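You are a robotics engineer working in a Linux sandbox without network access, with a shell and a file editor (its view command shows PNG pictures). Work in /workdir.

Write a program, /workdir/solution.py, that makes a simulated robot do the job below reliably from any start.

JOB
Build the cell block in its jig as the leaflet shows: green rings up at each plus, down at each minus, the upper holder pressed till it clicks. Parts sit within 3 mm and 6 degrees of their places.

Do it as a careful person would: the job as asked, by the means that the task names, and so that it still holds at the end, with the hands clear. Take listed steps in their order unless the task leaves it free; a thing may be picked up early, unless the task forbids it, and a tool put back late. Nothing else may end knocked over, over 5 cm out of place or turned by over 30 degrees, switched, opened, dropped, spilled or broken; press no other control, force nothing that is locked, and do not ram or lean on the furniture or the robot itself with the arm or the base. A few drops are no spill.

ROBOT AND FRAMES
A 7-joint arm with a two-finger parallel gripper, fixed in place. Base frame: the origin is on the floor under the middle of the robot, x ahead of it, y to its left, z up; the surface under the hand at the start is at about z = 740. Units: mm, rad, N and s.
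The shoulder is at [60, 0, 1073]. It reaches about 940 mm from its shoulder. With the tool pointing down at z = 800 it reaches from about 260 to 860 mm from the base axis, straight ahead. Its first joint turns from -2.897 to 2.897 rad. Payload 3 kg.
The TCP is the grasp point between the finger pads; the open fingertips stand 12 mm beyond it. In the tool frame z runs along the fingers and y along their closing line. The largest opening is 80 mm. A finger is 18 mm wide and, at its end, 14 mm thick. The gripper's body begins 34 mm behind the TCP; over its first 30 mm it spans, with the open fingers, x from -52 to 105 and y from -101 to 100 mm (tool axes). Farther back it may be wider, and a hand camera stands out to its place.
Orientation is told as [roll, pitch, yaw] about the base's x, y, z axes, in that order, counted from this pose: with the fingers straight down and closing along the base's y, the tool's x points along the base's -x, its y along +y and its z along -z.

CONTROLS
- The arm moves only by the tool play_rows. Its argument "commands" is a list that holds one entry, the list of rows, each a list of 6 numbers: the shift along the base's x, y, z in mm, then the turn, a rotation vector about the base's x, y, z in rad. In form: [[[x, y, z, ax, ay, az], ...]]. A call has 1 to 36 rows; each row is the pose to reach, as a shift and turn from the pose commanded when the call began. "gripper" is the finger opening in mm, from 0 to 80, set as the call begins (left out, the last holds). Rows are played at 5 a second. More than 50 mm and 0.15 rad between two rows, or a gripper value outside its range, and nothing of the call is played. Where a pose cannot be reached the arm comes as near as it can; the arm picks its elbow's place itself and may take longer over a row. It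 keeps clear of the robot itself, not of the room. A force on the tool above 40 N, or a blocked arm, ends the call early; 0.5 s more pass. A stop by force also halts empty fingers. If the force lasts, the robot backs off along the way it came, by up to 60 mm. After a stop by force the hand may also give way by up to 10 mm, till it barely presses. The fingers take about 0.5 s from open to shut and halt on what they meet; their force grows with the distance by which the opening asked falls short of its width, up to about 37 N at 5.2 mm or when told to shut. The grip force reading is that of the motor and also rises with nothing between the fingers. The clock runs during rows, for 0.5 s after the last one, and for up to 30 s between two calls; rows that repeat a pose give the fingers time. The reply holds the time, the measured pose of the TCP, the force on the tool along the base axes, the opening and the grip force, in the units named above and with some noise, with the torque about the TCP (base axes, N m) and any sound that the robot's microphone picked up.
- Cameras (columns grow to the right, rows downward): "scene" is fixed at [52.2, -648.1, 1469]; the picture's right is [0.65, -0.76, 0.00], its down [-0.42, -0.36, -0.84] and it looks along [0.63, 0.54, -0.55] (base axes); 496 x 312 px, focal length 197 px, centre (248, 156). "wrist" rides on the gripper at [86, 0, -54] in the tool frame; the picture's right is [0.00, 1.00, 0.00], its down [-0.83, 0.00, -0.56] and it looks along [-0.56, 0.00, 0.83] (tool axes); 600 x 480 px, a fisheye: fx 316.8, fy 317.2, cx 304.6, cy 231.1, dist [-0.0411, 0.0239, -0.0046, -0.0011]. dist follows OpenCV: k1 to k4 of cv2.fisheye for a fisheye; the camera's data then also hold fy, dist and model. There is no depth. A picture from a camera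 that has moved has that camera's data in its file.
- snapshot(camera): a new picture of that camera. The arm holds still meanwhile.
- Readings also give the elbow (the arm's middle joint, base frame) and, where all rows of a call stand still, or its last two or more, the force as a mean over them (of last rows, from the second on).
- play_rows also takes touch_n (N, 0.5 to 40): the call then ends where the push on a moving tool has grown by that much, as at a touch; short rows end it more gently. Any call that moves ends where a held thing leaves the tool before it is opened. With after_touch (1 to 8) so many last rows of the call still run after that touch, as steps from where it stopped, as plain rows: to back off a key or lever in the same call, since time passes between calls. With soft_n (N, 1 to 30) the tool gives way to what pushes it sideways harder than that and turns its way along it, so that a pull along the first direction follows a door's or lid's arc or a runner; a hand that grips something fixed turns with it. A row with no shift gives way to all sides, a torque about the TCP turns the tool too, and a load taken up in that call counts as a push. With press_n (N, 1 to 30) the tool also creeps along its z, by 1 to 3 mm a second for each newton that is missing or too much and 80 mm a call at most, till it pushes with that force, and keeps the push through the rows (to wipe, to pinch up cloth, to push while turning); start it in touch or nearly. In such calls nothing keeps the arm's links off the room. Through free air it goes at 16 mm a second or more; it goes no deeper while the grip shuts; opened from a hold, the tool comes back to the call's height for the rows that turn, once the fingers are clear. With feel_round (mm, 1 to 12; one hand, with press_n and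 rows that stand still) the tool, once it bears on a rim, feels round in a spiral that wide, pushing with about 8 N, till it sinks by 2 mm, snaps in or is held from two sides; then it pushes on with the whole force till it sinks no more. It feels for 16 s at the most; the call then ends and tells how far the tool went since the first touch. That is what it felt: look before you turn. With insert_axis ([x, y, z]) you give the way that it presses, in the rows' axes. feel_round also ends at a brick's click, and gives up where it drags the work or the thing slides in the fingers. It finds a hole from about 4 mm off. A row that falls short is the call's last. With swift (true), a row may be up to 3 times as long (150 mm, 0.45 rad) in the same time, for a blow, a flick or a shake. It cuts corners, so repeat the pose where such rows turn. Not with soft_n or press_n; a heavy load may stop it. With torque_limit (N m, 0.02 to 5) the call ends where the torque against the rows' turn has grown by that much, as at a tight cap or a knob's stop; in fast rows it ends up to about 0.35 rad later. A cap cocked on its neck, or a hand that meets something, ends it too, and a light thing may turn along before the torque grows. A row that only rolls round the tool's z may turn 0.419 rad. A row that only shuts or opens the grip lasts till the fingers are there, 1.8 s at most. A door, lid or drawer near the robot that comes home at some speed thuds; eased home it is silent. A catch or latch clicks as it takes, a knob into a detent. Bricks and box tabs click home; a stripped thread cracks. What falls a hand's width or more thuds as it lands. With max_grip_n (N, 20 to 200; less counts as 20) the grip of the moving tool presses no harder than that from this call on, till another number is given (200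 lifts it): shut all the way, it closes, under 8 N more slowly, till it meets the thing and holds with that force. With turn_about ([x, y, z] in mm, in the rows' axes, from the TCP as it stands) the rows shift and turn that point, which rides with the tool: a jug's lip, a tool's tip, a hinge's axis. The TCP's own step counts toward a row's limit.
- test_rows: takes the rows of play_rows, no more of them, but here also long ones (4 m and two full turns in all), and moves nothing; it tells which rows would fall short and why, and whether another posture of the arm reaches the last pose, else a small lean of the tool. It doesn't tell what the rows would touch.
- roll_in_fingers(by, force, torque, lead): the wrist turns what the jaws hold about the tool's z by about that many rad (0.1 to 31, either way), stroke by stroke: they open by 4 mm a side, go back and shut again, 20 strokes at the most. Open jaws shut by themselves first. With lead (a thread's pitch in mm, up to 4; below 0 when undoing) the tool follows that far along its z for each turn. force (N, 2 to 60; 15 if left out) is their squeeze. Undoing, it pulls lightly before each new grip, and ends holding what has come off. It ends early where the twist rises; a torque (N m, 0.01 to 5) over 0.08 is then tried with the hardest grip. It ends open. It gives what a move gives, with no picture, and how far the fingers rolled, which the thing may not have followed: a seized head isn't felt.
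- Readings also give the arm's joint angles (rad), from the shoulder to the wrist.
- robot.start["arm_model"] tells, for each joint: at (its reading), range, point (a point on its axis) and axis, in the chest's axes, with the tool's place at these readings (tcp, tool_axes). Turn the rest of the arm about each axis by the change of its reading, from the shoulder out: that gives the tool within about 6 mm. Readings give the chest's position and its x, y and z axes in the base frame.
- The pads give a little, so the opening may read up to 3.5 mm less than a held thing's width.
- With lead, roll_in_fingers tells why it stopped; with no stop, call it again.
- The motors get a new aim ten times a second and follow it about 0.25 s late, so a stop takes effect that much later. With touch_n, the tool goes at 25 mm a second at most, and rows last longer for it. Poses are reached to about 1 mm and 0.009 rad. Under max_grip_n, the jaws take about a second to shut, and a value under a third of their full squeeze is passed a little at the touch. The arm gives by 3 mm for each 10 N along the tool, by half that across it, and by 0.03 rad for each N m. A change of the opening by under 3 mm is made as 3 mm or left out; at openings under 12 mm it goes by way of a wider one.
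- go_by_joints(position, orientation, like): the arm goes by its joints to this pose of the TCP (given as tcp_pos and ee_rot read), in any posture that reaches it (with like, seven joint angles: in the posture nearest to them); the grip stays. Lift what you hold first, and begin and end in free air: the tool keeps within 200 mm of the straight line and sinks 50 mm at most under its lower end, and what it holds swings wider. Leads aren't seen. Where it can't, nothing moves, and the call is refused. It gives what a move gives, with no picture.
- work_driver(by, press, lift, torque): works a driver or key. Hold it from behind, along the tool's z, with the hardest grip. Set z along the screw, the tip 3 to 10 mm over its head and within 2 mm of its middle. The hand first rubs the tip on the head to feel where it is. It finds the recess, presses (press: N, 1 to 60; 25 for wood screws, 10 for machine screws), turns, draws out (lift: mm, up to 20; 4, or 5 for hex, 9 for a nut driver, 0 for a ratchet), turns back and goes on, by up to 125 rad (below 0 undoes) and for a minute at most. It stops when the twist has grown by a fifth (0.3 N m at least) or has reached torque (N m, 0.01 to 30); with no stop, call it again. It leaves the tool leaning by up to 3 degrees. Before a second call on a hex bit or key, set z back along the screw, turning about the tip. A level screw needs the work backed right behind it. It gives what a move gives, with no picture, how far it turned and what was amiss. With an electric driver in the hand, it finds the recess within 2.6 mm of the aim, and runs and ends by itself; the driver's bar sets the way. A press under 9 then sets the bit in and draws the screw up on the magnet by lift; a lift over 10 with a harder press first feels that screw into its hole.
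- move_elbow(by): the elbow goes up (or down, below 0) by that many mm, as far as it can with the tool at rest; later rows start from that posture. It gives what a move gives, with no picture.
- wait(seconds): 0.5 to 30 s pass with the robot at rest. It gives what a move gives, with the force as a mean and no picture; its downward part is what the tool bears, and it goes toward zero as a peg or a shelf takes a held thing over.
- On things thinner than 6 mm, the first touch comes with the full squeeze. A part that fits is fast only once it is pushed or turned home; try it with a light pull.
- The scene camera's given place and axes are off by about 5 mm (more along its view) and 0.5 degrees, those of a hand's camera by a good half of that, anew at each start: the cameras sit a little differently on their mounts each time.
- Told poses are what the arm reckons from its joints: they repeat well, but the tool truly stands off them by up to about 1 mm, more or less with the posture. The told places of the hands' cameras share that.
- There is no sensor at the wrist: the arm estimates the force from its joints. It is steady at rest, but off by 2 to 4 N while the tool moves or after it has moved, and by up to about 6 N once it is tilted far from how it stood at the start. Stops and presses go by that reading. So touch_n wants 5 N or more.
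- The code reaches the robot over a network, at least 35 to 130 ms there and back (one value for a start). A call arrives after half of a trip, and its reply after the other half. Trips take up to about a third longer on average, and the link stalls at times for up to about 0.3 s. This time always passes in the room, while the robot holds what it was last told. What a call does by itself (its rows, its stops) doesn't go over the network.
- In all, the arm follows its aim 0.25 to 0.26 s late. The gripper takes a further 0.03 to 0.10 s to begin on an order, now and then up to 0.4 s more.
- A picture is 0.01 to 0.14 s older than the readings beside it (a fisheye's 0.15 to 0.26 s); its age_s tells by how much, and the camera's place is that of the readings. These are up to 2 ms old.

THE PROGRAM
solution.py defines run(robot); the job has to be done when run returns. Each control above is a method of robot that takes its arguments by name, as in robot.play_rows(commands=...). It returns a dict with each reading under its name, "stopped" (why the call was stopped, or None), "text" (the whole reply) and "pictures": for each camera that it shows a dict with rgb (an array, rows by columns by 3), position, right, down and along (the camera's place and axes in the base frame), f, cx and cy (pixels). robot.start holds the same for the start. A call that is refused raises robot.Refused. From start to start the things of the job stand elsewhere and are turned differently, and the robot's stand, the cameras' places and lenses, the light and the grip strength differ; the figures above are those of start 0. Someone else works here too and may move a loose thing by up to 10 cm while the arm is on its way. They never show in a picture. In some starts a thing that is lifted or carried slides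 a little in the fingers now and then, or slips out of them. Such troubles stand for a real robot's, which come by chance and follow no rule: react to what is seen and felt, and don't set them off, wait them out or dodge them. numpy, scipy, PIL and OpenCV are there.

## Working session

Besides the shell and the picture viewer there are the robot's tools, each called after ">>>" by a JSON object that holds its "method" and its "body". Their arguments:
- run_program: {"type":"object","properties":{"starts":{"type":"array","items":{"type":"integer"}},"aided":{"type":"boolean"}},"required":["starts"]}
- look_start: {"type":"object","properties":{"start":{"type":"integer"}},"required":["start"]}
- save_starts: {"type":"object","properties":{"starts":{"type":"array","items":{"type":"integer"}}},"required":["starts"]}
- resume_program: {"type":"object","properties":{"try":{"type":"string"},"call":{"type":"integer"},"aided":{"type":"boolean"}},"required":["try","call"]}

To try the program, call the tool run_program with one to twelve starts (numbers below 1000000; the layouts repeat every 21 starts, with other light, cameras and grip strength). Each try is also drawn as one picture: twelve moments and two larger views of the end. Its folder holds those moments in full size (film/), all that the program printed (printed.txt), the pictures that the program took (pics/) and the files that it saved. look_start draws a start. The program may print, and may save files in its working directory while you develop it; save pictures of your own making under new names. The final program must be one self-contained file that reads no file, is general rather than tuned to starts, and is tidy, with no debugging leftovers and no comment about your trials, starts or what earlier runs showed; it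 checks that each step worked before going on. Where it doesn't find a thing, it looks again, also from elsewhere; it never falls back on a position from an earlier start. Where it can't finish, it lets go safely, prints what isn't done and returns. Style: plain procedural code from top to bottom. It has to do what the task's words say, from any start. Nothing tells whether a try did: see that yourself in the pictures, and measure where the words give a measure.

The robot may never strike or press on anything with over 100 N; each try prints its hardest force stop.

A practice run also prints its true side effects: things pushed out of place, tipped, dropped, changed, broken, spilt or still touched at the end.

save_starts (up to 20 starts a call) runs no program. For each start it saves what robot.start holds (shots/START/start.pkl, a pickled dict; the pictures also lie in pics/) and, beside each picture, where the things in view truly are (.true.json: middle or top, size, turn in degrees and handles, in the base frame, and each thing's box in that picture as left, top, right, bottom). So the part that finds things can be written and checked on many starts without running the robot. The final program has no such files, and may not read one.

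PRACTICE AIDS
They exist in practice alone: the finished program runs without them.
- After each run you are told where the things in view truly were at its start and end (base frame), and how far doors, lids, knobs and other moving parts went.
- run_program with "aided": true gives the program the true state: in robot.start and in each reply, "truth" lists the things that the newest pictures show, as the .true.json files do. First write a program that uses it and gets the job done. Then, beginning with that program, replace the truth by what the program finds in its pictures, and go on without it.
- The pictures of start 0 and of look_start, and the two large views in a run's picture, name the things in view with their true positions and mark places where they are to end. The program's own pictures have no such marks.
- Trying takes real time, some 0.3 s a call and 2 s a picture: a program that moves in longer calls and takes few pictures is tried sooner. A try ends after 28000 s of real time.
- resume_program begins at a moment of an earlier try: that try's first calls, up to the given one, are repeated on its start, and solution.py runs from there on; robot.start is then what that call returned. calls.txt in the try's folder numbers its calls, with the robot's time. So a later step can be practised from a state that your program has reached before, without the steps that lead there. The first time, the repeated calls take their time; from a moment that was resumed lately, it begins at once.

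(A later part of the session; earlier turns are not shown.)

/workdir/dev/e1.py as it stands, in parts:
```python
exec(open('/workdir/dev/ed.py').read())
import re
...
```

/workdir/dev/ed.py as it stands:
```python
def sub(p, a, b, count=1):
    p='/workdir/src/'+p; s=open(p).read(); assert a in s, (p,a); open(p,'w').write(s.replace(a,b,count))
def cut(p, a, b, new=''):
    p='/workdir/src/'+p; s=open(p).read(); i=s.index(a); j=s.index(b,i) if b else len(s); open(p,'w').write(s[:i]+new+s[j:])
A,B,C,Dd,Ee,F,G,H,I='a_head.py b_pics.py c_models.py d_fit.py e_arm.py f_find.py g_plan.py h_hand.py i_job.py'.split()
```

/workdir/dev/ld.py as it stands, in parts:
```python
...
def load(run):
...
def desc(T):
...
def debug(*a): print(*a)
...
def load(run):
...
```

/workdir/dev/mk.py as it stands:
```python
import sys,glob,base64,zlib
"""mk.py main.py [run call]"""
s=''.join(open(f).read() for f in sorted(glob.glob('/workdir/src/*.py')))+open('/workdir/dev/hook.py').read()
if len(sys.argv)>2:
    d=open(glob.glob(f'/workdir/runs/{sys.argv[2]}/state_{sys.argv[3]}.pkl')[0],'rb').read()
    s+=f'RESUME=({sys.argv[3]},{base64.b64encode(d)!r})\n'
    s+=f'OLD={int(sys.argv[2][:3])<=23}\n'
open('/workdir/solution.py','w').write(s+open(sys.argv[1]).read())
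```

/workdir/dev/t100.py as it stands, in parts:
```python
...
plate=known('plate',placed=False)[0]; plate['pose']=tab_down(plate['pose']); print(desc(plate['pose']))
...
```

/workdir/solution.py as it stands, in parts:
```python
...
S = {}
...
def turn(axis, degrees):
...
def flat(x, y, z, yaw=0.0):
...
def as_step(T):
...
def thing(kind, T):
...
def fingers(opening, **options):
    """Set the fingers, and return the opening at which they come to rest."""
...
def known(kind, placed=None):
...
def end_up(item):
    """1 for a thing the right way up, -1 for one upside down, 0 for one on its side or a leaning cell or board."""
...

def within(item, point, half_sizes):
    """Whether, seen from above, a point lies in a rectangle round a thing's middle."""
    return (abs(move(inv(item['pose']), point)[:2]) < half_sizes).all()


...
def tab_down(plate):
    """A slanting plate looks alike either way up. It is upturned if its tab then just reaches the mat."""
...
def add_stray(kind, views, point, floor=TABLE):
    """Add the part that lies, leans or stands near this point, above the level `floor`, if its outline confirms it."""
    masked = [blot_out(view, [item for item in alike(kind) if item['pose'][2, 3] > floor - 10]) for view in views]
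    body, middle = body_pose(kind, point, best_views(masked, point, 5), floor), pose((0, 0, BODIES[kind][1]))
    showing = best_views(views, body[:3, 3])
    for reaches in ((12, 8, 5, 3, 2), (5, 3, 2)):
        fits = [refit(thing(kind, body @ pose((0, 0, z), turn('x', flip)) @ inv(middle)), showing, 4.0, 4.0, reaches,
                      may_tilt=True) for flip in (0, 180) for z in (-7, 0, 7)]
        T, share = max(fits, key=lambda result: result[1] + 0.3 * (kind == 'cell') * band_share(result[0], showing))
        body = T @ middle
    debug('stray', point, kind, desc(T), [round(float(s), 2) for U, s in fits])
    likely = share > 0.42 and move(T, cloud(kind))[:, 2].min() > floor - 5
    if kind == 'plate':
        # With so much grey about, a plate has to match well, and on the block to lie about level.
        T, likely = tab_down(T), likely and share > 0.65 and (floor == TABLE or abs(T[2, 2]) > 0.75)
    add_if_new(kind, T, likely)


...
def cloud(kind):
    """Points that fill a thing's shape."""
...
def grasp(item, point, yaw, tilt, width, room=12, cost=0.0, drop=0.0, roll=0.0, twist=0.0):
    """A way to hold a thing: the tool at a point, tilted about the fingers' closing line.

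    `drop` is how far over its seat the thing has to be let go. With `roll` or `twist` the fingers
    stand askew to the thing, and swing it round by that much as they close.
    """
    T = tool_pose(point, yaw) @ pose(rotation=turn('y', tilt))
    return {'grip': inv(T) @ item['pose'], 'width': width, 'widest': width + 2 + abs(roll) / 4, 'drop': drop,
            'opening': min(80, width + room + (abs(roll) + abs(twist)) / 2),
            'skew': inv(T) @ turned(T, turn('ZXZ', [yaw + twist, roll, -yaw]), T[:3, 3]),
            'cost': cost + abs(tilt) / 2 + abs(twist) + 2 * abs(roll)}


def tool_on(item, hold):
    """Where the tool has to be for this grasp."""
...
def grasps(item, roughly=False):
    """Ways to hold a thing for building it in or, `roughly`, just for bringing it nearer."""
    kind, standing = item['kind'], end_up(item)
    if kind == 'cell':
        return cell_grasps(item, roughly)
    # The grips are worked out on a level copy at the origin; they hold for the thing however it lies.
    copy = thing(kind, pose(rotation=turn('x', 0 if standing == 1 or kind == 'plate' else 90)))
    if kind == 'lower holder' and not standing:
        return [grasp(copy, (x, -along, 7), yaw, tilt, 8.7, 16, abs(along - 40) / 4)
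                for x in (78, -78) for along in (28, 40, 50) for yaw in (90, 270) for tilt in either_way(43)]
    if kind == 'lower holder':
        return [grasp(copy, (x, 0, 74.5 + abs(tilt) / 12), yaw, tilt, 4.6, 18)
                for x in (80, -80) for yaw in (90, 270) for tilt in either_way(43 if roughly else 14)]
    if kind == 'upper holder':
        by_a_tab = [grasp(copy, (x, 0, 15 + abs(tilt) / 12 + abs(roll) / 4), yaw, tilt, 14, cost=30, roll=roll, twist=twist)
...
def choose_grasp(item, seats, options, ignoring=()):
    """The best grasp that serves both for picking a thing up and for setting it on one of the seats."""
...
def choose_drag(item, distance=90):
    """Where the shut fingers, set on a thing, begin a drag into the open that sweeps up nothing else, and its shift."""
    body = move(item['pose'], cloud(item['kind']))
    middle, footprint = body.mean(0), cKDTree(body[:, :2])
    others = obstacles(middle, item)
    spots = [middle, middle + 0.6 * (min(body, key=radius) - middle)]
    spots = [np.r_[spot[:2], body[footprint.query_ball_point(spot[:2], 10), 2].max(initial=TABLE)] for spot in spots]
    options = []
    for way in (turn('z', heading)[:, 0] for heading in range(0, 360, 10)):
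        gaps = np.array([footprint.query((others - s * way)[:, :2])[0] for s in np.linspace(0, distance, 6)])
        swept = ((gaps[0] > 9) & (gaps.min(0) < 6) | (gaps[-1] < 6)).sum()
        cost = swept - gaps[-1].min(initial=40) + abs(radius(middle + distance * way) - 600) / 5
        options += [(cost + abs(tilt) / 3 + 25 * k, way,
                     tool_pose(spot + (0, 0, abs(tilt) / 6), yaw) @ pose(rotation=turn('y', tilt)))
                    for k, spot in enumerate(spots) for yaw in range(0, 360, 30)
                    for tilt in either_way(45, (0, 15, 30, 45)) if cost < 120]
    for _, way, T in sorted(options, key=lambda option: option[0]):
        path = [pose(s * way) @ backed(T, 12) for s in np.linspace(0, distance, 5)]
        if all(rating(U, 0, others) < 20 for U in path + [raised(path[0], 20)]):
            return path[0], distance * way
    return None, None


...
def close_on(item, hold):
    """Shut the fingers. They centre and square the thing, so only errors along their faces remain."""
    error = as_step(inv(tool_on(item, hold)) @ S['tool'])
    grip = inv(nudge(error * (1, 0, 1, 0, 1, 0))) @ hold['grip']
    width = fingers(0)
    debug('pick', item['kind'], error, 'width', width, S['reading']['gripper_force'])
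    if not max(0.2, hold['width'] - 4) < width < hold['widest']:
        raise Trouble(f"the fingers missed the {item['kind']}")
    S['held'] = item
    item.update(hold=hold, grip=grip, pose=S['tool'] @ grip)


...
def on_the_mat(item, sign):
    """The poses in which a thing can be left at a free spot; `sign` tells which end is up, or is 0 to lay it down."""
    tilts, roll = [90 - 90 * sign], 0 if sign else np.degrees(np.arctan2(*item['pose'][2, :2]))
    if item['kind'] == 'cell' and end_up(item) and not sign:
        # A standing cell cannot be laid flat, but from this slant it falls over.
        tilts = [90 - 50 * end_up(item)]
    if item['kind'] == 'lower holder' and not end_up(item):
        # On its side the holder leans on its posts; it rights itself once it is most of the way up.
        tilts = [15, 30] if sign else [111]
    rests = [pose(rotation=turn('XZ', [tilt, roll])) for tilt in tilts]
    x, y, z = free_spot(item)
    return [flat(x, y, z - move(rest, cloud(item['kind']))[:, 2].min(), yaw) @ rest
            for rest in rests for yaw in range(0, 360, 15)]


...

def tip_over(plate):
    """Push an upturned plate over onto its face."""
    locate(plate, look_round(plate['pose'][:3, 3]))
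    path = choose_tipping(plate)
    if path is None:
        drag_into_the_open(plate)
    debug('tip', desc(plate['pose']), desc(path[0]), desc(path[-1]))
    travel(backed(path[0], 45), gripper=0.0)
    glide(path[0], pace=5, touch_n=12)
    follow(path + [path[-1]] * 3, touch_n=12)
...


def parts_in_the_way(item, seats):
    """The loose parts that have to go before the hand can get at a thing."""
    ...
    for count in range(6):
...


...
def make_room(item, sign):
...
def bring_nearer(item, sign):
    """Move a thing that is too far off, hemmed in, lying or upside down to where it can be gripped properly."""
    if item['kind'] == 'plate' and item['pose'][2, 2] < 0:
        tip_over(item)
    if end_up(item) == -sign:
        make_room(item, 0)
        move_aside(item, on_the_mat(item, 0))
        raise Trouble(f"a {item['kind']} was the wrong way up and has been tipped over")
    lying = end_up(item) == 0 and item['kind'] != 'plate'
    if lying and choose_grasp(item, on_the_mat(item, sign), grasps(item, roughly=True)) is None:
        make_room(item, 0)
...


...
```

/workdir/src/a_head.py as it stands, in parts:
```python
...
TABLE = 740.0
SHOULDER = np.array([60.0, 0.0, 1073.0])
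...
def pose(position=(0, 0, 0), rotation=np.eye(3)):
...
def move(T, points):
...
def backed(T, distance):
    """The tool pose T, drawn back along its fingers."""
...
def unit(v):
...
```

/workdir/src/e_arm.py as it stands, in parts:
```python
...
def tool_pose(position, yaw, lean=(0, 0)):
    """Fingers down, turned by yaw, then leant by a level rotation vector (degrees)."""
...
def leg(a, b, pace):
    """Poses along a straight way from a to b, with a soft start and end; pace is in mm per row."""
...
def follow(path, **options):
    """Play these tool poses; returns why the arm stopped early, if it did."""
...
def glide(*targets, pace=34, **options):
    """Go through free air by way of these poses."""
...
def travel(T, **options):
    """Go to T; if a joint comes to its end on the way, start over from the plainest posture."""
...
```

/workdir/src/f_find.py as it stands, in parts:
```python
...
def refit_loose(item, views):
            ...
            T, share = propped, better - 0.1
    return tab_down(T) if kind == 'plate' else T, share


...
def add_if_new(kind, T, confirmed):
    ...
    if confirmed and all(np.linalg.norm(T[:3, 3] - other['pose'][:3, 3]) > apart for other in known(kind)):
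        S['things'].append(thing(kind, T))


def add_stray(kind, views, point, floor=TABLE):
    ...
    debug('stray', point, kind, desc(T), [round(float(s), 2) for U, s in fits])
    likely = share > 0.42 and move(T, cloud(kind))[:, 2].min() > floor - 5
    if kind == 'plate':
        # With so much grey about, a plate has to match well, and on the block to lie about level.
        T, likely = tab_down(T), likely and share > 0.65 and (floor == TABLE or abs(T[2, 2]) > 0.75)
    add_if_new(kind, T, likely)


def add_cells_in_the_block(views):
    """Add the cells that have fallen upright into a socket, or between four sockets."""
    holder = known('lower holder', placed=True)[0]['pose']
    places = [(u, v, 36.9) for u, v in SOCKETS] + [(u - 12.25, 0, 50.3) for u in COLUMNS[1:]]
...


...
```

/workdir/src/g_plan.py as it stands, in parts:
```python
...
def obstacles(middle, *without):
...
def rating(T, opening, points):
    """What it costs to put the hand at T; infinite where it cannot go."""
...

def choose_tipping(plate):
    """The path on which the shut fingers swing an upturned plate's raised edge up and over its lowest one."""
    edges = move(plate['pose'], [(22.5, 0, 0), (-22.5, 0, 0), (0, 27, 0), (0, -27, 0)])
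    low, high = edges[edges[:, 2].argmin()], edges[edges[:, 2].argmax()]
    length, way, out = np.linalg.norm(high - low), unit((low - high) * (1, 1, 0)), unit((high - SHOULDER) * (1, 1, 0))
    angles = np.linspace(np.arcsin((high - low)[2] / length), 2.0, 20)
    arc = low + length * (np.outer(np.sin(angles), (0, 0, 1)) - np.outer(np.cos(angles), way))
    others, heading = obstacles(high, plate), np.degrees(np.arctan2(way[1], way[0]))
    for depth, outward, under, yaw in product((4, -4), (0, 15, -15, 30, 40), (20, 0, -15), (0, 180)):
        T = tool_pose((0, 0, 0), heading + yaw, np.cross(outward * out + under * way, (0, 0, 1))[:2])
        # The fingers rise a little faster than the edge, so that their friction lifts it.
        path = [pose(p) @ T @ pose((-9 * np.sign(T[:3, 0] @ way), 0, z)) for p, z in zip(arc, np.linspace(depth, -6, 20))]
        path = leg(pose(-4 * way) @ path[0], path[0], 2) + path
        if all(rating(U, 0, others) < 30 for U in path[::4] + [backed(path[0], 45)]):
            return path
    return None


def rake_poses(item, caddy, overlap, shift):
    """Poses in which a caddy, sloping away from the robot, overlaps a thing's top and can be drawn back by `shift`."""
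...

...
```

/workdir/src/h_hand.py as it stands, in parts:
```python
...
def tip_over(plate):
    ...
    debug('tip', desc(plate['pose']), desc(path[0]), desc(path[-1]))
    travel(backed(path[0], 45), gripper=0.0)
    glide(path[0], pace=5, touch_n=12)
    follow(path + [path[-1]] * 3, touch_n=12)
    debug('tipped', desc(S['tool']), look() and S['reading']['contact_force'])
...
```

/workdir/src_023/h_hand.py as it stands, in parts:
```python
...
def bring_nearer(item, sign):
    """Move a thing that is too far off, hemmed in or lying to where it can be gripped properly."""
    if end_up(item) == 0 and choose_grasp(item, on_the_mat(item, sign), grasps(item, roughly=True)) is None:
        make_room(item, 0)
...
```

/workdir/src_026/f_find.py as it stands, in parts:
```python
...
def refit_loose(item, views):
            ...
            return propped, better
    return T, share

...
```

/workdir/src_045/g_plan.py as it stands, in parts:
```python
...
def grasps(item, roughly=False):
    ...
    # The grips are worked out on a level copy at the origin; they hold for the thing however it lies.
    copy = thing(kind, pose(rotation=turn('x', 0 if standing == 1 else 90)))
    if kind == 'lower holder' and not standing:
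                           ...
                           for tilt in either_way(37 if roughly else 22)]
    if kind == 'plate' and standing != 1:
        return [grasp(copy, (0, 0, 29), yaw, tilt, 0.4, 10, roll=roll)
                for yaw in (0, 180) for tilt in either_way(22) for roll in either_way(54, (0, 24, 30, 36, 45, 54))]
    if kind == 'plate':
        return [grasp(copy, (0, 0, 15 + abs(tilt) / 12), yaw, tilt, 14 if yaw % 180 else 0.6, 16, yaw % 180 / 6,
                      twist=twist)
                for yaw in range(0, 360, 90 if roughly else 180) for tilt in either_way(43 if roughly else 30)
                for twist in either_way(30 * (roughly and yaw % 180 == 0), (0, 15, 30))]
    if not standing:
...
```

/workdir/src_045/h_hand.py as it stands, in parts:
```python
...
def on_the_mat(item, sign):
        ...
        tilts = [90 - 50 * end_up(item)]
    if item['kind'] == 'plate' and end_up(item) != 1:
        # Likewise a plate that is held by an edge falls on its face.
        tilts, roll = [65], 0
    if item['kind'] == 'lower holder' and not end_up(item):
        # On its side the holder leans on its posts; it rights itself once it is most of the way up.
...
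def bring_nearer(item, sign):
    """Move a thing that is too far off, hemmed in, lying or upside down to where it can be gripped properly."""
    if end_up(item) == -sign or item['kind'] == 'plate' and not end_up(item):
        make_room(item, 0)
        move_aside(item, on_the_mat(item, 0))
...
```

```bash
cd /workdir && cut -c1-220 runs/052_start85/full.txt | head -90; cat dev/t95.py
```

```text
[604 p-1] CHECKPOINT 
[604 p-1] STEP nickel plate 3
[606 p0] base [0.02 0.08 0.4  0.   0.   0.04] 0.99
[612 p3] locate plate [-0.04  0.12 -0.46] 0.95
[612 p3] tip [388.76 4.38 756.13 yaw -59.84 tilt -28.41 -16.55] [360.12 -12.24 767.62 yaw -149.86 tilt 0.00 0.00] [419.53 22.24 795.73 yaw -149.86 tilt 0.00 0.00]
[616 p4] tipped [419.30 21.90 795.50 yaw -149.92 tilt 0.03 -0.05] [0.8, -1.1, 0.3]
nickel plate 3: a plate was the wrong way up and has been tipped over
[643 p16] stray [408.57  16.2  765.  ] plate [401.21 11.78 756.37 yaw 120.11 tilt -28.46 -16.64] [0.73, 0.95, 0.86, 0.49, 0.93, 0.84]
[643 p16] CHECKPOINT stock
[643 p16] STEP nickel plate 3
[645 p16] straight [0.079, -0.197, -0.002, 2.433, 0.0, 0.906, -0.002] [ 0.25 -0.    0.5 ]
[647 p17] base [ 0.01  0.03  0.34  0.    0.   -0.03] 0.99
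[653 p20] locate plate [-0.24  0.11 -0.06] 0.95
[653 p20] tip [400.97 11.88 756.31 yaw 120.03 tilt -28.41 -16.77] [372.26 -4.54 767.85 yaw -150.23 tilt 0.00 0.00] [431.83 29.53 795.87 yaw -150.23 tilt 0.00 0.00]
[657 p21] tipped [431.70 29.10 795.70 yaw -150.09 tilt 0.15 0.09] [0.3, -0.3, -1.5]
nickel plate 3: a plate was the wrong way up and has been tipped over
[684 p33] stray [412.57  18.28 765.  ] plate [413.47 19.10 755.92 yaw -60.04 tilt -28.46 -16.34] [0.49, 0.95, 0.71, 0.48, 0.93, 0.91]
[684 p33] CHECKPOINT stock
[684 p33] STEP nickel plate 3
[686 p33] straight [0.075, -0.197, 0.003, 2.433, 0.007, 0.906, -0.007] [-0.17  0.1   0.  ]
[688 p34] base [-0.07 -0.29  0.18  0.    0.    0.07] 0.99
[694 p37] locate plate [-0.    0.07  0.14] 0.96
[694 p37] tip [413.47 19.17 756.07 yaw -60.01 tilt -28.46 -16.49] [384.79 2.65 767.57 yaw -150.06 tilt 0.00 0.00] [444.31 36.92 795.67 yaw -150.06 tilt 0.00 0.00]
[698 p38] tipped [444.50 37.00 795.60 yaw -149.92 tilt 0.11 0.26] [-0.4, -1.1, 0.1]
nickel plate 3: a plate was the wrong way up and has been tipped over
[719 p47] propped plate [427.18 27.22 752.57 yaw 37.31 tilt 25.10 -2.39] 0.2932330827067669 0.5185185185185185
[725 p50] stray [424.55  26.52 765.  ] plate [426.51 26.49 756.35 yaw 120.14 tilt -28.53 -16.54] [0.51, 0.95, 0.95, 0.49, 0.93, 0.91]
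[725 p50] CHECKPOINT stock
[725 p50] STEP nickel plate 3
[727 p50] straight [0.105, -0.197, -0.002, 2.433, 0.002, 0.908, -0.005] [-0.04  0.32  0.  ]
[729 p51] base [ 0.25  0.23  0.11  0.    0.   -0.05] 0.99
[735 p54] locate plate [ 0.14  0.11 -0.13] 0.96
[735 p54] tip [426.65 26.59 756.22 yaw 120.04 tilt -28.57 -16.37] [398.03 9.97 767.74 yaw -149.85 tilt 0.00 0.00] [457.41 44.46 795.81 yaw -149.85 tilt 0.00 0.00]
[739 p55] tipped [457.10 44.50 795.60 yaw -149.69 tilt -0.03 0.05] [-0.3, -0.6, -0.5]
nickel plate 3: a plate was the wrong way up and has been tipped over
[760 p64] propped plate [438.70 35.43 752.73 yaw 22.31 tilt 5.72 23.54] 0.29 0.58
[766 p67] stray [438.57  34.17 765.  ] plate [439.91 34.38 756.32 yaw -59.72 tilt -28.35 -16.81] [0.51, 0.96, 0.52, 0.5, 0.93, 0.5]
[766 p67] CHECKPOINT stock
[766 p67] STEP nickel plate 3
[768 p67] straight [0.152, -0.197, -0.035, 2.435, -0.007, 0.904, 0.003] [ 0.08 -0.23  0.  ]
[770 p68] base [-0.   -0.15  0.32  0.    0.    0.01] 0.99
[776 p71] locate plate [ 0.14 -0.07 -0.34] 0.95
[776 p71] tip [440.06 34.30 755.98 yaw -59.90 tilt -28.41 -16.50] [411.40 17.71 767.46 yaw -149.92 tilt 0.00 0.00] [470.86 52.14 795.60 yaw -149.92 tilt 0.00 0.00]
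[780 p72] tipped [470.80 52.00 795.50 yaw -149.69 tilt 0.10 0.06] [0.1, -1.0, 0.2]
nickel plate 3: a plate was the wrong way up and has been tipped over
[801 p81] propped plate [451.69 41.40 757.07 yaw 39.95 tilt 26.22 0.20] 0.32 0.5460526315789473
[807 p84] stray [450.57  40.2  765.  ] plate [452.59 41.86 756.27 yaw 120.37 tilt -28.21 -16.97] [0.47, 0.95, 0.53, 0.47, 0.92, 0.48]
[807 p84] CHECKPOINT stock
[807 p84] STEP nickel plate 3
[809 p85] base [-0.    0.13  0.35  0.    0.    0.  ] 1.0
[815 p88] locate plate [ 0.11  0.03 -0.41] 0.95
[815 p88] tip [452.69 41.89 755.86 yaw 120.24 tilt -28.37 -16.61] [424.07 25.23 767.35 yaw -149.80 tilt 0.00 0.00] [483.45 59.79 795.46 yaw -149.80 tilt 0.00 0.00]
[819 p89] tipped [482.90 60.30 795.10 yaw -149.86 tilt -0.10 -0.06] [0.5, -0.5, 0.4]
nickel plate 3: a plate was the wrong way up and has been tipped over
[824 p89] straight [0.131, -0.197, 0.009, 2.435, 0.007, 0.902, -0.007] [-0.08 -0.11 -0.5 ]
[848 p101] stray [464.57  48.23 765.  ] plate [465.89 49.70 756.21 yaw -59.93 tilt -28.39 -16.53] [0.5, 0.95, 0.58, 0.48, 0.92, 0.5]
[848 p101] CHECKPOINT stock
[848 p101] STEP nickel plate 3
[850 p102] base [0.01 0.07 0.15 0.   0.   0.02] 0.99
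[856 p105] locate plate [-0.09 -0.03  0.14] 0.95
[856 p105] tip [465.81 49.67 756.35 yaw -59.97 tilt -28.58 -16.40] [437.19 33.06 767.88 yaw -149.87 tilt 0.00 0.00] [496.56 67.52 795.92 yaw -149.87 tilt 0.00 0.00]
[860 p106] tipped [496.10 67.10 795.60 yaw -149.75 tilt -0.10 -0.06] [-0.2, -0.4, 0.5]
nickel plate 3: a plate was the wrong way up and has been tipped over
[887 p118] stray [476.57  56.24 765.  ] plate [477.84 56.96 756.05 yaw -59.72 tilt -28.56 -16.49] [0.73, 0.95, 0.51, 0.47, 0.92, 0.48]
[887 p118] CHECKPOINT stock
[887 p118] STEP nickel plate 3
[889 p118] straight [0.162, -0.199, -0.003, 2.435, 0.002, 0.902, -0.003] [ 0.32  0.05 -0.2 ]
[891 p119] base [-0.1  -0.15  0.28  0.    0.    0.02] 0.99
[897 p122] locate plate [-0.2  -0.03  0.15] 0.93
[897 p122] tip [477.64 56.93 756.19 yaw -59.90 tilt -28.64 -16.21] [449.08 40.18 767.70 yaw -149.61 tilt 0.00 0.00] [508.33 74.92 795.79 yaw -149.61 tilt 0.00 0.00]
[901 p123] tipped [508.00 75.10 795.60 yaw -149.63 tilt 0.00 0.00] [0.1, -1.4, 0.4]
nickel plate 3: a plate was the wrong way up and has been tipped over
[922 p132] propped plate [489.46 63.27 756.97 yaw 41.26 tilt 26.95 2.52] 0.2913907284768212 0.5448717948717948
[928 p135] stray [488.57  62.17 765.  ] plate [490.65 63.74 755.72 yaw -59.54 tilt -28.38 -16.71] [0.75, 0.96, 0.65, 0.71, 0.93, 0.89]
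[928 p135] CHECKPOINT stock
[928 p135] STEP nickel plate 3
[930 p136] base [ 0.09 -0.1   0.11  0.    0.   -0.03] 0.99
[936 p139] locate plate [-0.32  0.09  0.89] 0.95
[936 p139] tip [490.34 63.83 756.61 yaw -59.57 tilt -28.49 -16.61] [461.84 47.03 768.15 yaw -149.47 tilt 0.00 0.00] [520.96 81.89 796.17 yaw -149.47 tilt 0.00 0.00]
[940 p140] tipped [520.60 81.40 796.10 yaw -149.58 tilt 0.10 0.06] [0.3, -1.3, 0.1]
nickel plate 3: a plate was the wrong way up and has been tipped over
[961 p149] propped plate [501.41 70.86 757.37 yaw 19.83 tilt 14.44 22.24] 0.18 0.5413533834586466
[967 p152] stray [500.57  70.2  765.  ] plate [502.30 71.02 756.41 yaw 120.32 tilt -28.54 -16.55] [0.53, 0.93, 0.93, 0.52, 0.91, 0.5]
[967 p152] CHECKPOINT stock
[967 p152] STEP nickel plate 3
[969 p152] straight [0.178, -0.197, 0.003, 2.435, -0.003, 0.904, 0.005] [-0.03  0.1  -0.1 ]
[971 p153] base [-0.    0.12  0.2   0.    0.    0.  ] 0.99
[977 p156] locate plate [ 0.07 -0.    0.27] 0.96
[977 p156] tip [502.38 71.02 756.69 yaw 120.24 tilt -28.40 -16.65] [475.07 54.56 766.18 yaw -149.12 tilt 14.68 2.08] [531.87 88.72 793.91 yaw -149.12 tilt 14.68 2.08]
[981 p157] tipped [532.10 88.70 793.60 yaw -149.17 tilt 14.64 2.14] [0.9, -1.5, -0.5]
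exec(open('dev/ld.py').read())
D=load(sys.argv[1]); tile([raw(D,int(i)) for i in sys.argv[2:]],2)
```

```bash
cd /workdir && cat > /tmp/e.py <<'E'
exec(open('/workdir/dev/ed.py').read())
cut(G,"def choose_tipping(plate):","def rake_poses",'''def choose_tipping(plate):
    """The path on which the pad of one open finger swings an upturned plate's raised edge up and over its lowest one."""
    edges = move(plate['pose'], [(22.5, 0, 0), (-22.5, 0, 0), (0, 27, 0), (0, -27, 0)])
    low, high = edges[edges[:, 2].argmin()], edges[edges[:, 2].argmax()]
    length, way, out = np.linalg.norm(high - low), unit((low - high) * (1, 1, 0)), unit((high - SHOULDER) * (1, 1, 0))
    angles = np.linspace(np.arcsin((high - low)[2] / length), 2.0, 20)
    arc = low + length * (np.outer(np.sin(angles), (0, 0, 1)) - np.outer(np.cos(angles), way))
    others, heading = obstacles(high, plate), np.degrees(np.arctan2(way[1], way[0]))
    for depth, outward, under, yaw in product((4, -4), (0, 15, -15, 30, 40), (20, 10, 0), (90, 270)):
        T = tool_pose((0, 0, 0), heading + yaw, np.cross(outward * out + under * way, (0, 0, 1))[:2])
        # The finger rises a little faster than the edge, so that its friction lifts it.
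        path = [pose(p) @ T @ pose((0, 40 * np.sign(T[:3, 1] @ way), z)) for p, z in zip(arc, np.linspace(depth, -6, 20))]
        path = leg(pose(-4 * way) @ path[0], path[0], 2) + path
        if all(rating(U, 80, others) < 30 for U in path[::4] + [backed(path[0], 45)]):
            return path
    return None


''')
sub(H,"    travel(backed(path[0], 45), gripper=0.0)\n    glide(path[0], pace=5, touch_n=12)\n    follow(path +","    travel(backed(path[0], 45))\n    glide(path[0], pace=5, touch_n=12)\n    follow(path +")
E
python /tmp/e.py; python dev/t100.py | tail -1; cat > dev/few.py <<'E'
_take=take_stock; NST=[0]
def take_stock():
    NST[0]+=1
    if NST[0]>MAXST: raise SystemExit
    _take()
E
(cat dev/m_one.py dev/few.py; echo MAXST=2) | sed 's/raise SystemExit/raise KeyError("enough")/' > dev/m_few.py; python dev/mk.py dev/m_few.py 051_start85 604
```

```text
None
```

>>> {"method": "resume_program", "body": {"try": "051_start85", "call": 604}}

```text
start 85: the program crashed; ended at 1420 s after 97 calls; force stops 0; side effects: none; picture: runs/053_start85/film.png
truly, at the start (base frame, mm): black lower holder middle [731.0, 200.0, 776.0], turned -85.0 degrees; green sensing board middle [556.0, 574.0, 781.0], turned 15.0 degrees; banded cell middle [931.0, -108.0, 775.0], turned 36.0 degrees; banded cell middle [722.0, -215.0, 781.0], turned -13.0 degrees; banded cell middle [778.0, -249.0, 781.0], turned 128.0 degrees; banded cell middle [733.0, -260.0, 781.0], turned 81.0 degrees; banded cell middle [802.0, -103.0, 775.0], turned 37.0 degrees; banded cell middle [582.0, 285.0, 775.0], turned 17.0 degrees; banded cell middle [712.0, -170.0, 781.0], turned -107.0 degrees; banded cell middle [725.0, 333.0, 781.0], turned -166.0 degrees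; banded cell middle [698.0, 485.0, 775.0], turned 104.0 degrees; banded cell middle [502.0, 427.0, 775.0], turned -50.0 degrees; banded cell middle [677.0, 377.0, 781.0], turned 53.0 degrees; banded cell middle [721.0, 425.0, 781.0], turned 6.0 degrees; tabbed nickel plate middle [472.0, -247.0, 750.0], turned 132.0 degrees; tabbed nickel plate middle [540.0, -350.0, 750.0], turned 101.0 degrees
truly, at the end (base frame, mm): black lower holder middle [595.0, 99.0, 786.0], turned -90.0 degrees; banded cell middle [578.0, 62.0, 787.0], turned -26.0 degrees; banded cell middle [613.0, 63.0, 787.0], turned -29.0 degrees; banded cell middle [613.0, 87.0, 787.0], turned -153.0 degrees; banded cell middle [578.0, 87.0, 787.0], turned 125.0 degrees; banded cell middle [613.0, 112.0, 787.0], turned 66.0 degrees; banded cell middle [578.0, 38.0, 787.0], turned -3.0 degrees; banded cell middle [613.0, 38.0, 788.0], turned -139.0 degrees; banded cell middle [613.0, 161.0, 787.0], turned -167.0 degrees; banded cell middle [613.0, 136.0, 787.0], turned 32.0 degrees; tabbed nickel plate middle [595.0, 100.0, 835.0], turned -90.0 degrees; tabbed nickel plate middle [429.0, 28.0, 749.0], turned -59.0 degrees; tabbed nickel plate middle [596.0, 149.0, 835.0], turned -90.0 degrees; blue upper holder middle [596.0, 99.0, 821.0], turned -90.0 degrees; leaflet middle [944.0, 162.0, 873.0], turned -102.0 degrees; yellow cell caddy middle [700.0, 378.0, 752.0], turned -88.0 degrees
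nickel plate 3: a plate was the wrong way up and has been tipped over
nickel plate 3: a plate was the wrong way up and has been tipped over
nickel plate 3: a plate was the wrong way up and has been tipped over
Traceback (most recent call last):
  File "solution.py", line 1885, in run
    try: _run(robot); debug('END', S['reading']['t'])
         ~~~~^^^^^^^
  File "solution.py", line 1825, in run
    do_step(*steps[0])
    ~~~~~~~^^^^^^^^^^^
  File "solution.py", line 1805, in do_step
    take_stock()
    ~~~~~~~~~~^^
  File "solution.py", line 1897, in take_stock
    if NST[0]>MAXST: raise KeyError("enough")
                     ^^^^^^^^^^^^^^^^^^^^^^^^
KeyError: 'enough'
```

```bash
cd /workdir && cut -c1-220 runs/053_start85/full.txt | head -90; python dev/t95.py 053_start85 4 21
```

```text
[604 p-1] CHECKPOINT 
[604 p-1] STEP nickel plate 3
[606 p0] base [0.25 0.1  0.23 0.   0.   0.07] 0.99
[612 p3] locate plate [-0.17  0.19 -0.29] 0.96
[612 p3] tip [388.63 4.45 756.30 yaw -59.80 tilt -28.35 -16.62] [402.44 12.46 774.79 yaw -59.89 tilt 8.61 4.99] [460.38 46.06 802.77 yaw -59.89 tilt 8.61 4.99]
[616 p4] tipped [459.60 46.10 803.00 yaw -59.91 tilt 8.62 5.13] [0.8, -1.5, 0.0]
nickel plate 3: a plate was the wrong way up and has been tipped over
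[621 p4] straight [0.14, -0.201, -0.026, 2.436, -0.007, 0.904, 0.003] [-0.49 -0.27  0.2 ]
[639 p13] propped plate [404.06 18.32 752.79 yaw 30.01 tilt 26.31 15.41] 0.46938775510204084 0.7708333333333334
[645 p16] stray [410.58  16.05 765.  ] plate [403.28 13.10 756.12 yaw 120.28 tilt -28.28 -16.87] [0.45, 0.95, 0.95, 0.44, 0.93, 0.93]
[645 p16] CHECKPOINT stock
[645 p16] STEP nickel plate 3
[647 p17] base [-0.14 -0.08  0.17  0.    0.   -0.04] 0.99
[653 p20] locate plate [ 0.04 -0.13  0.54] 0.95
[653 p20] tip [403.32 12.98 756.65 yaw 120.14 tilt -28.56 -16.49] [417.15 21.03 775.20 yaw -59.80 tilt 8.60 5.00] [474.97 54.68 803.07 yaw -59.80 tilt 8.60 5.00]
[657 p21] tipped [476.10 54.60 803.00 yaw -59.91 tilt 8.50 5.12] [0.9, -1.4, -1.6]
nickel plate 3: a plate was the wrong way up and has been tipped over
[662 p21] straight [0.138, -0.197, -0.007, 2.433, -0.002, 0.908, -0.002] [-0.16 -0.19  0.  ]
[686 p33] stray [416.57  22.25 765.  ] plate [418.58 21.61 756.36 yaw 120.20 tilt -28.52 -16.53] [0.51, 0.95, 0.69, 0.49, 0.93, 0.5]
[686 p33] CHECKPOINT stock
[686 p33] STEP nickel plate 3
[688 p34] base [ 0.05  0.02  0.24  0.    0.   -0.03] 0.99
[694 p37] locate plate [-0.04 -0.   -0.26] 0.95
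[694 p37] tip [418.54 21.61 756.10 yaw 120.27 tilt -28.43 -16.37] [432.30 29.69 774.57 yaw -59.57 tilt 8.58 5.04] [490.07 63.63 802.60 yaw -59.57 tilt 8.58 5.04]
[698 p38] tipped [489.40 64.00 802.10 yaw -59.62 tilt 8.50 5.11] [-0.8, -0.7, -1.0]
nickel plate 3: a plate was the wrong way up and has been tipped over
```

```bash
cd /workdir && cat > /tmp/e.py <<'E'
exec(open('/workdir/dev/ed.py').read())
cut(G,"def choose_tipping(plate):","def rake_poses","")
cut(H,"def tip_over(plate):","def parts_in_the_way","")
sub(G,"    copy = thing(kind, pose(rotation=turn('x', 0 if standing == 1 or kind == 'plate' else 90)))","    copy = thing(kind, pose(rotation=turn('x', 0 if standing == 1 else 90)))")
sub(G,"""    if kind == 'plate':
        return [grasp(copy, (0, 0, 15""","""    if kind == 'plate' and standing != 1:
        # By its raised edge, and gently, since its lowest edge is pressed on the mat as the fingers swing it round.
        quarters = round(uphill(item) / 90)
        copy['pose'] = copy['pose'] @ flat(0, 0, 0, 90 * quarters)
        return [dict(grasp(copy, (0, 0, 24.5 if quarters % 2 else 29), yaw, tilt, 0.4, 10, roll=roll), force=20)
                for yaw in (0, 180) for tilt in either_way(37) for roll in either_way(54, (0, 10, 20, 28, 36, 45, 54))]
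    if kind == 'plate':
        return [grasp(copy, (0, 0, 15""")
sub(G,"'drop': drop,\n","'drop': drop,\n")
sub(F,'''def within(item, point''','''def uphill(item):
    """The turn about a tilted thing's own z that takes its steepest way up into its y."""
    return np.degrees(np.arctan2(*item['pose'][2, :2]))


def within(item, point''')
sub(H,"0 if sign else np.degrees(np.arctan2(*item['pose'][2, :2]))","0 if sign else uphill(item)")
sub(H,"""    rests = [pose(rotation=turn('XZ'""","""    if item['kind'] == 'plate' and end_up(item) != 1:
        # Likewise a plate that is held by an edge falls on its face.
        tilts, roll = [65], uphill(item)
    rests = [pose(rotation=turn('XZ'""")
cut(H,"    if item['kind'] == 'plate' and item['pose'][2, 2] < 0:","        make_room(item, 0)","    if end_up(item) == -sign or item['kind'] == 'plate' and not end_up(item):\n")
sub(H,"""    lying = end_up(item) == 0 and item['kind'] != 'plate'
    if lying and choose""","    if end_up(item) == 0 and choose")
sub(H,"    width = fingers(0)\n    debug('pick'","    width = fingers(0, max_grip_n=hold.get('force', 200))\n    debug('pick'")
sub(G,"""    spots = [middle, middle + 0.6 * (min(body, key=radius) - middle)]
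""","""    spots = [middle, middle + 0.6 * (min(body, key=radius) - middle)]
    if item['kind'] == 'plate' and end_up(item) != 1:
        # Pressed anywhere but at its lowest edge, an upturned plate rocks over its tab.
        spots = [body[body[:, 2] < body[:, 2].min() + 2].mean(0)]
""")
E
python /tmp/e.py; python dev/mk.py dev/m_few.py 051_start85 604; sed -i 's/MAXST=2/MAXST=3/' solution.py; cat > dev/t100.py <<'E'
exec(open('dev/ld.py').read())
import zlib,re
run='051_start85'; D=load(run)
for c in (578,604,851):
    S.update(pickle.loads(zlib.decompress(open(f'runs/{run}/state_{c}.pkl','rb').read())))
    plate=known('plate',placed=False)[0]; plate['pose']=tab_down(plate['pose']); print(desc(plate['pose']),uphill(plate))
    body = move(plate['pose'], cloud('plate')); print(body[body[:, 2] < body[:, 2].min() + 2])
    S['tried']=[]
    h=choose_grasp(plate,on_the_mat(plate,0),grasps(plate,roughly=True))
    if h: print(desc(tool_on(plate,h)),as_step(h['skew'])[3:],h['opening'])
    T,s=choose_drag(plate); print(T is not None and desc(T),s)
E
python dev/t100.py
```

```text
[383.57 -18.62 757.77 yaw 121.08 tilt -22.51 36.99] 90.15945280142437
[[368.09 -45.23 740.82]
 [367.93 -44.97 740.56]
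 [374.68 -41.23 740.8 ]
 [374.53 -40.97 740.54]
 [381.28 -37.23 740.79]
 [381.12 -36.97 740.52]
 [387.88 -33.23 740.77]
 [387.72 -32.98 740.51]
 [394.47 -29.24 740.75]
 [394.32 -28.98 740.49]
 [401.07 -25.24 740.74]
 [400.91 -24.98 740.48]
 [407.67 -21.24 740.72]
 [407.51 -20.98 740.46]
 [414.27 -17.24 740.7 ]
 [414.11 -16.98 740.44]
 [412.33 -18.06 740.45]
 [408.78 -20.21 740.46]
 [405.23 -22.37 740.46]
 [401.68 -24.52 740.47]
 [398.12 -26.67 740.48]
 [394.57 -28.82 740.49]
 [391.02 -30.98 740.5 ]
 [387.47 -33.13 740.51]
 [383.91 -35.28 740.52]
 [380.36 -37.44 740.53]
 [376.81 -39.59 740.53]
 [373.26 -41.74 740.54]
 [369.7  -43.89 740.55]
 [398.28 -26.93 740.74]
 [380.52 -37.69 740.79]
 [377.82  -9.79 739.38]
 [378.33  -9.47 739.38]
 [377.03  -8.48 741.15]
 [377.55  -8.17 741.14]
 [378.08  -9.63 739.38]]
[375.29 -4.88 776.29 yaw -156.08 tilt 2.86 -31.65] [-9.7   0.   -2.42] 15.4
[389.12 -28.07 764.22 yaw 180.00 tilt 0.00 0.00] [ 84.57 -30.78   0.  ]
[388.80 4.26 756.59 yaw -59.68 tilt -28.56 -15.79] -1.694107379116119
[[396.47  35.11 741.6 ]
 [396.27  35.   741.27]
 [400.26  28.64 741.47]
 [400.06  28.53 741.14]
 [404.04  22.16 741.34]
 [403.84  22.05 741.01]
 [407.83  15.69 741.22]
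 [407.63  15.58 740.89]
 [411.62   9.22 741.09]
 [411.42   9.11 740.76]
 [415.4    2.74 740.96]
 [415.2    2.63 740.64]
 [419.19  -3.73 740.84]
 [418.99  -3.84 740.51]
 [397.31  33.23 741.23]
 [399.37  29.7  741.16]
 [401.44  26.17 741.09]
 [403.5   22.64 741.03]
 [405.57  19.11 740.96]
 [407.63  15.58 740.89]
 [409.69  12.05 740.82]
 [411.76   8.52 740.75]
 [413.82   4.99 740.68]
 [415.89   1.46 740.61]
 [417.95  -2.08 740.54]
 [405.76  19.22 741.29]
 [416.09   1.57 740.94]
 [417.52  -4.72 741.69]
 [375.51   4.92 740.1 ]
 [379.04  -1.12 739.98]
 [382.57  -7.16 739.86]
 [375.09   4.67 740.44]
 [378.62  -1.38 740.32]
 [382.15  -7.42 740.2 ]
 [376.69   2.91 740.06]
 [379.04  -1.12 739.98]
 [381.4   -5.15 739.9 ]
 [382.36  -7.29 740.03]
 [380.97  -5.4  740.24]
 [378.62  -1.38 740.32]
 [376.26   2.65 740.4 ]
 [375.3    4.79 740.27]]
[368.36 -8.01 773.10 yaw 127.97 tilt 3.89 28.11] [33.38 -0.   13.49] 28.4
[398.46 9.26 766.39 yaw 180.00 tilt 0.00 0.00] [ 77.94 -45.     0.  ]
[789.22 73.94 756.21 yaw 72.24 tilt 31.18 -9.25] 1.5041524748599033
[[761.26  59.51 740.55]
 [761.47  59.45 740.23]
 [763.54  66.66 740.67]
 [763.76  66.59 740.34]
 [765.83  73.8  740.78]
 [766.05  73.73 740.45]
 [768.12  80.94 740.89]
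 [768.33  80.88 740.56]
 [770.4   88.08 741.  ]
 [770.62  88.02 740.67]
 [772.69  95.22 741.11]
 [772.91  95.16 740.78]
 [774.98 102.37 741.22]
 [775.2  102.3  740.9 ]
 [762.1   61.4  740.26]
 [763.34  65.29 740.32]
 [764.59  69.19 740.38]
 [765.84  73.08 740.44]
 [767.09  76.98 740.5 ]
 [768.33  80.88 740.56]
 [769.58  84.77 740.62]
 [770.83  88.67 740.68]
 [772.08  92.56 740.74]
 [773.32  96.46 740.8 ]
 [774.57 100.35 740.87]
 [766.87  77.04 740.83]
 [773.11  96.52 741.13]
 [763.1   58.91 741.4 ]
 [797.73  64.13 739.47]
 [799.87  70.79 739.57]
 [802.    77.46 739.68]
 [798.2   63.97 739.81]
 [800.34  70.64 739.91]
 [802.47  77.3  740.02]
 [798.45  66.35 739.5 ]
 [799.87  70.79 739.57]
 [801.29  75.24 739.64]
 [802.24  77.38 739.85]
 [801.76  75.08 739.98]
 [800.34  70.64 739.91]
 [798.91  66.19 739.84]
 [797.97  64.05 739.64]]
[776.15 78.81 768.11 yaw -30.00 tilt 12.84 -7.41] [-68.94 -57.85   0.  ]
```

>>> {"method": "resume_program", "body": {"try": "051_start85", "call": 604}}

```text
start 85: the program ran to its end; ended at 1324 s after 70 calls; force stops 0; side effects: none; picture: runs/054_start85/film.png
truly, at the start (base frame, mm): black lower holder middle [731.0, 200.0, 776.0], turned -85.0 degrees; green sensing board middle [556.0, 574.0, 781.0], turned 15.0 degrees; banded cell middle [931.0, -108.0, 775.0], turned 36.0 degrees; banded cell middle [722.0, -215.0, 781.0], turned -13.0 degrees; banded cell middle [778.0, -249.0, 781.0], turned 128.0 degrees; banded cell middle [733.0, -260.0, 781.0], turned 81.0 degrees; banded cell middle [802.0, -103.0, 775.0], turned 37.0 degrees; banded cell middle [582.0, 285.0, 775.0], turned 17.0 degrees; banded cell middle [712.0, -170.0, 781.0], turned -107.0 degrees; banded cell middle [725.0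, 333.0, 781.0], turned -166.0 degrees; banded cell middle [698.0, 485.0, 775.0], turned 104.0 degrees; banded cell middle [502.0, 427.0, 775.0], turned -50.0 degrees; banded cell middle [677.0, 377.0, 781.0], turned 53.0 degrees; banded cell middle [721.0, 425.0, 781.0], turned 6.0 degrees; tabbed nickel plate middle [472.0, -247.0, 750.0], turned 132.0 degrees; tabbed nickel plate middle [540.0, -350.0, 750.0], turned 101.0 degrees
truly, at the end (base frame, mm): black lower holder middle [595.0, 99.0, 786.0], turned -90.0 degrees; banded cell middle [578.0, 62.0, 787.0], turned -26.0 degrees; banded cell middle [578.0, 87.0, 787.0], turned 125.0 degrees; banded cell middle [578.0, 38.0, 787.0], turned -3.0 degrees; banded cell middle [613.0, 38.0, 788.0], turned -139.0 degrees; tabbed nickel plate middle [595.0, 100.0, 835.0], turned -89.0 degrees; tabbed nickel plate middle [596.0, 51.0, 835.0], turned 90.0 degrees; tabbed nickel plate middle [596.0, 149.0, 835.0], turned -90.0 degrees; blue upper holder middle [596.0, 99.0, 821.0], turned -90.0 degrees; leaflet middle [944.0, 162.0, 873.0], turned -102.0 degrees; yellow cell caddy middle [745.0, -210.0, 752.0], turned -76.0 degrees; yellow cell caddy middle [700.0, 378.0, 752.0], turned -88.0 degrees
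nickel plate 3: a plate was the wrong way up and has been tipped over
The cell block is built.
```

```bash
cd /workdir && cat > /tmp/e.py <<'E'
exec(open('/workdir/dev/ed.py').read())
sub(F,"    return tab_down(T) if kind == 'plate' else T, share","    return T, share")
sub(F,"        S['things'].append(thing(kind, T))","        S['things'].append(thing(kind, tab_down(T) if kind == 'plate' else T))")
cut(F,"    likely = share > 0.42 and","\n\ndef add_cells_in","""    # With so much grey about, a plate has to match well, and on the block to lie about level.
    likely = share > 0.42 if kind != 'plate' else share > 0.65 and (floor == TABLE or abs(T[2, 2]) > 0.75)
    add_if_new(kind, T, likely and move(T, cloud(kind))[:, 2].min() > floor - 5)
""")
sub(G,"# Pressed anywhere but at its lowest edge, an upturned plate rocks over its tab.","# An upturned plate rocks unless it is pressed between its tab and its lowest edge.")
E
python /tmp/e.py; (cat dev/m_forget.py dev/few.py; echo MAXST=5) | sed 's/raise SystemExit/raise KeyError("enough")/' > dev/m_few.py; python dev/mk.py dev/m_few.py 051_start85 578; cut -c1-200 runs/054_start85/full.txt | head -12
```

```text
[604 p-1] CHECKPOINT 
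[604 p-1] STEP nickel plate 3
[606 p0] base [0.29 0.16 0.23 0.   0.   0.05] 0.99
[606 p0] nearer plate [388.8    4.26 756.59] [-56.06  29.41  -4.07] [33.38 -0.   13.49] [ 537.89 -291.93  765.06]
[609 p1] locate plate [-0.35 -0.45  0.53] 0.92
[611 p2] locate plate [-0.23  0.29 -0.25] 0.88
[611 p2] locate plate [ 0.24  0.01 -0.26] 0.91
[614 p2] pick plate [-0.17 -0.24 -0.52  0.2  -0.11  0.24] width 7.5 28.4
[621 p2] landed [ 0.71  0.17 -0.85 -0.26 -0.16  0.06] [1.5, 0.6, 0.6]
nickel plate 3: a plate was the wrong way up and has been tipped over
[644 p11] CHECKPOINT stock
[644 p11] STEP nickel plate 3
```

>>> {"method": "resume_program", "body": {"try": "051_start85", "call": 578}}

```text
start 85: the program ran to its end; ended at 1329 s after 98 calls; force stops 0; side effects: none; picture: runs/055_start85/film.png
truly, at the start (base frame, mm): black lower holder middle [731.0, 200.0, 776.0], turned -85.0 degrees; green sensing board middle [556.0, 574.0, 781.0], turned 15.0 degrees; banded cell middle [931.0, -108.0, 775.0], turned 36.0 degrees; banded cell middle [722.0, -215.0, 781.0], turned -13.0 degrees; banded cell middle [778.0, -249.0, 781.0], turned 128.0 degrees; banded cell middle [733.0, -260.0, 781.0], turned 81.0 degrees; banded cell middle [802.0, -103.0, 775.0], turned 37.0 degrees; banded cell middle [582.0, 285.0, 775.0], turned 17.0 degrees; banded cell middle [712.0, -170.0, 781.0], turned -107.0 degrees; banded cell middle [725.0, 333.0, 781.0], turned -166.0 degrees; banded cell middle [698.0, 485.0, 775.0], turned 104.0 degrees; banded cell middle [502.0, 427.0, 775.0], turned -50.0 degrees; banded cell middle [677.0, 377.0, 781.0], turned 53.0 degrees; banded cell middle [721.0, 425.0, 781.0], turned 6.0 degrees; tabbed nickel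 plate middle [472.0, -247.0, 750.0], turned 132.0 degrees; tabbed nickel plate middle [540.0, -350.0, 750.0], turned 101.0 degrees
truly, at the end (base frame, mm): black lower holder middle [595.0, 99.0, 786.0], turned -90.0 degrees; banded cell middle [578.0, 62.0, 787.0], turned -26.0 degrees; banded cell middle [578.0, 87.0, 787.0], turned 125.0 degrees; banded cell middle [578.0, 38.0, 787.0], turned -3.0 degrees; banded cell middle [613.0, 38.0, 788.0], turned -139.0 degrees; tabbed nickel plate middle [595.0, 100.0, 835.0], turned -90.0 degrees; tabbed nickel plate middle [597.0, 51.0, 835.0], turned -90.0 degrees; tabbed nickel plate middle [596.0, 149.0, 835.0], turned -90.0 degrees; blue upper holder middle [596.0, 99.0, 821.0], turned -90.0 degrees; leaflet middle [944.0, 162.0, 873.0], turned -102.0 degrees; yellow cell caddy middle [745.0, -210.0, 752.0], turned -76.0 degrees; yellow cell caddy middle [700.0, 378.0, 752.0], turned -88.0 degrees
nickel plate 3: no plate was found
nickel plate 3: a plate was the wrong way up and has been tipped over
The cell block is built.
```

```bash
cd /workdir && cut -c1-200 runs/055_start85/full.txt | head -40; python dev/mk.py dev/m_few.py 051_start85 743
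```

```text
[578 p-1] CHECKPOINT 
[578 p-1] STEP nickel plate 3
[580 p0] base [-0.18  0.14  0.38  0.    0.   -0.02] 0.99
nickel plate 3: no plate was found
[607 p12] stray [386.59 -18.19 765.  ] plate [383.73 -19.14 757.39 yaw 121.19 tilt -22.38 37.29] [0.56, 0.92, 0.92, 0.58, 0.9, 0.9]
[607 p12] CHECKPOINT stock
[607 p12] STEP nickel plate 3
[609 p12] straight [-0.01, -0.195, -0.012, 2.431, -0.003, 0.909, 0.005] [0.03 0.29 0.1 ]
[611 p13] base [-0.21 -0.18  0.23  0.    0.    0.03] 0.99
[611 p13] nearer plate [383.73 -19.14 757.39] [ 27.18 -33.2   -2.98] [-9.7   0.   -2.42] [ 537.88 -291.94  760.45]
[613 p14] locate plate [-0.01  0.32  0.58] 0.83
[615 p15] locate plate [-1.1   0.91  1.97] 0.78
[615 p15] locate plate [ 0.76 -0.43 -1.15] 0.81
[618 p15] pick plate [ 0.23 -0.25 -0.03 -0.01  0.1  -0.03] width 1.0 17.8
[623 p15] landed [-0.02 -0.41 -0.73 -0.08  0.04  0.12] [0.9, -1.2, 4.6]
nickel plate 3: a plate was the wrong way up and has been tipped over
[630 p15] straight [-0.593, -0.199, 0.028, 2.436, 0.012, 0.902, -0.009] [-0.28 -0.07  0.2 ]
[648 p24] CHECKPOINT stock
[648 p24] STEP nickel plate 3
[650 p25] base [ 0.38 -0.05  0.36  0.    0.   -0.01] 0.99
[650 p25] PART plate [ 536.9  -296.29  740.74] [-90.02   0.     0.  ] [ 0. -0. 15.]
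[653 p26] locate plate [ 0.45 -0.6  -0.03] 0.96
[655 p27] locate plate [-0.07  0.22 -0.18] 0.94
[655 p27] locate plate [ 0.04 -0.19 -0.18] 0.95
[662 p27] pick plate [-0.04  0.08  0.25  0.11 -0.11 -0.13] width 0.8 44.8
[666 p28] grip [-0.75  0.16 -0.    0.03 -0.04  0.01] [0.9, 0.8, 0.74, 0.78, 0.78, -0.12, -0.12, 0.72, 0.78, 0.78, 0.78]
[666 p28] base [-0.06 -0.07 -0.15  0.    0.   -0.01] 0.96
[668 p28] settled [ 0.14  0.1   0.07 -0.14  0.07  0.2 ] [0.9, -0.2, 0.2]
[669 p28] down [ 0.14 -0.4  -0.83 -0.08 -0.04  0.08] [0.3, -0.5, 4.0]
[673 p29] placed [0.86 0.12 1.1 ] [0. 0. 0.] 0.9
The cell block is built.
[676 p29] END 1329.2
```

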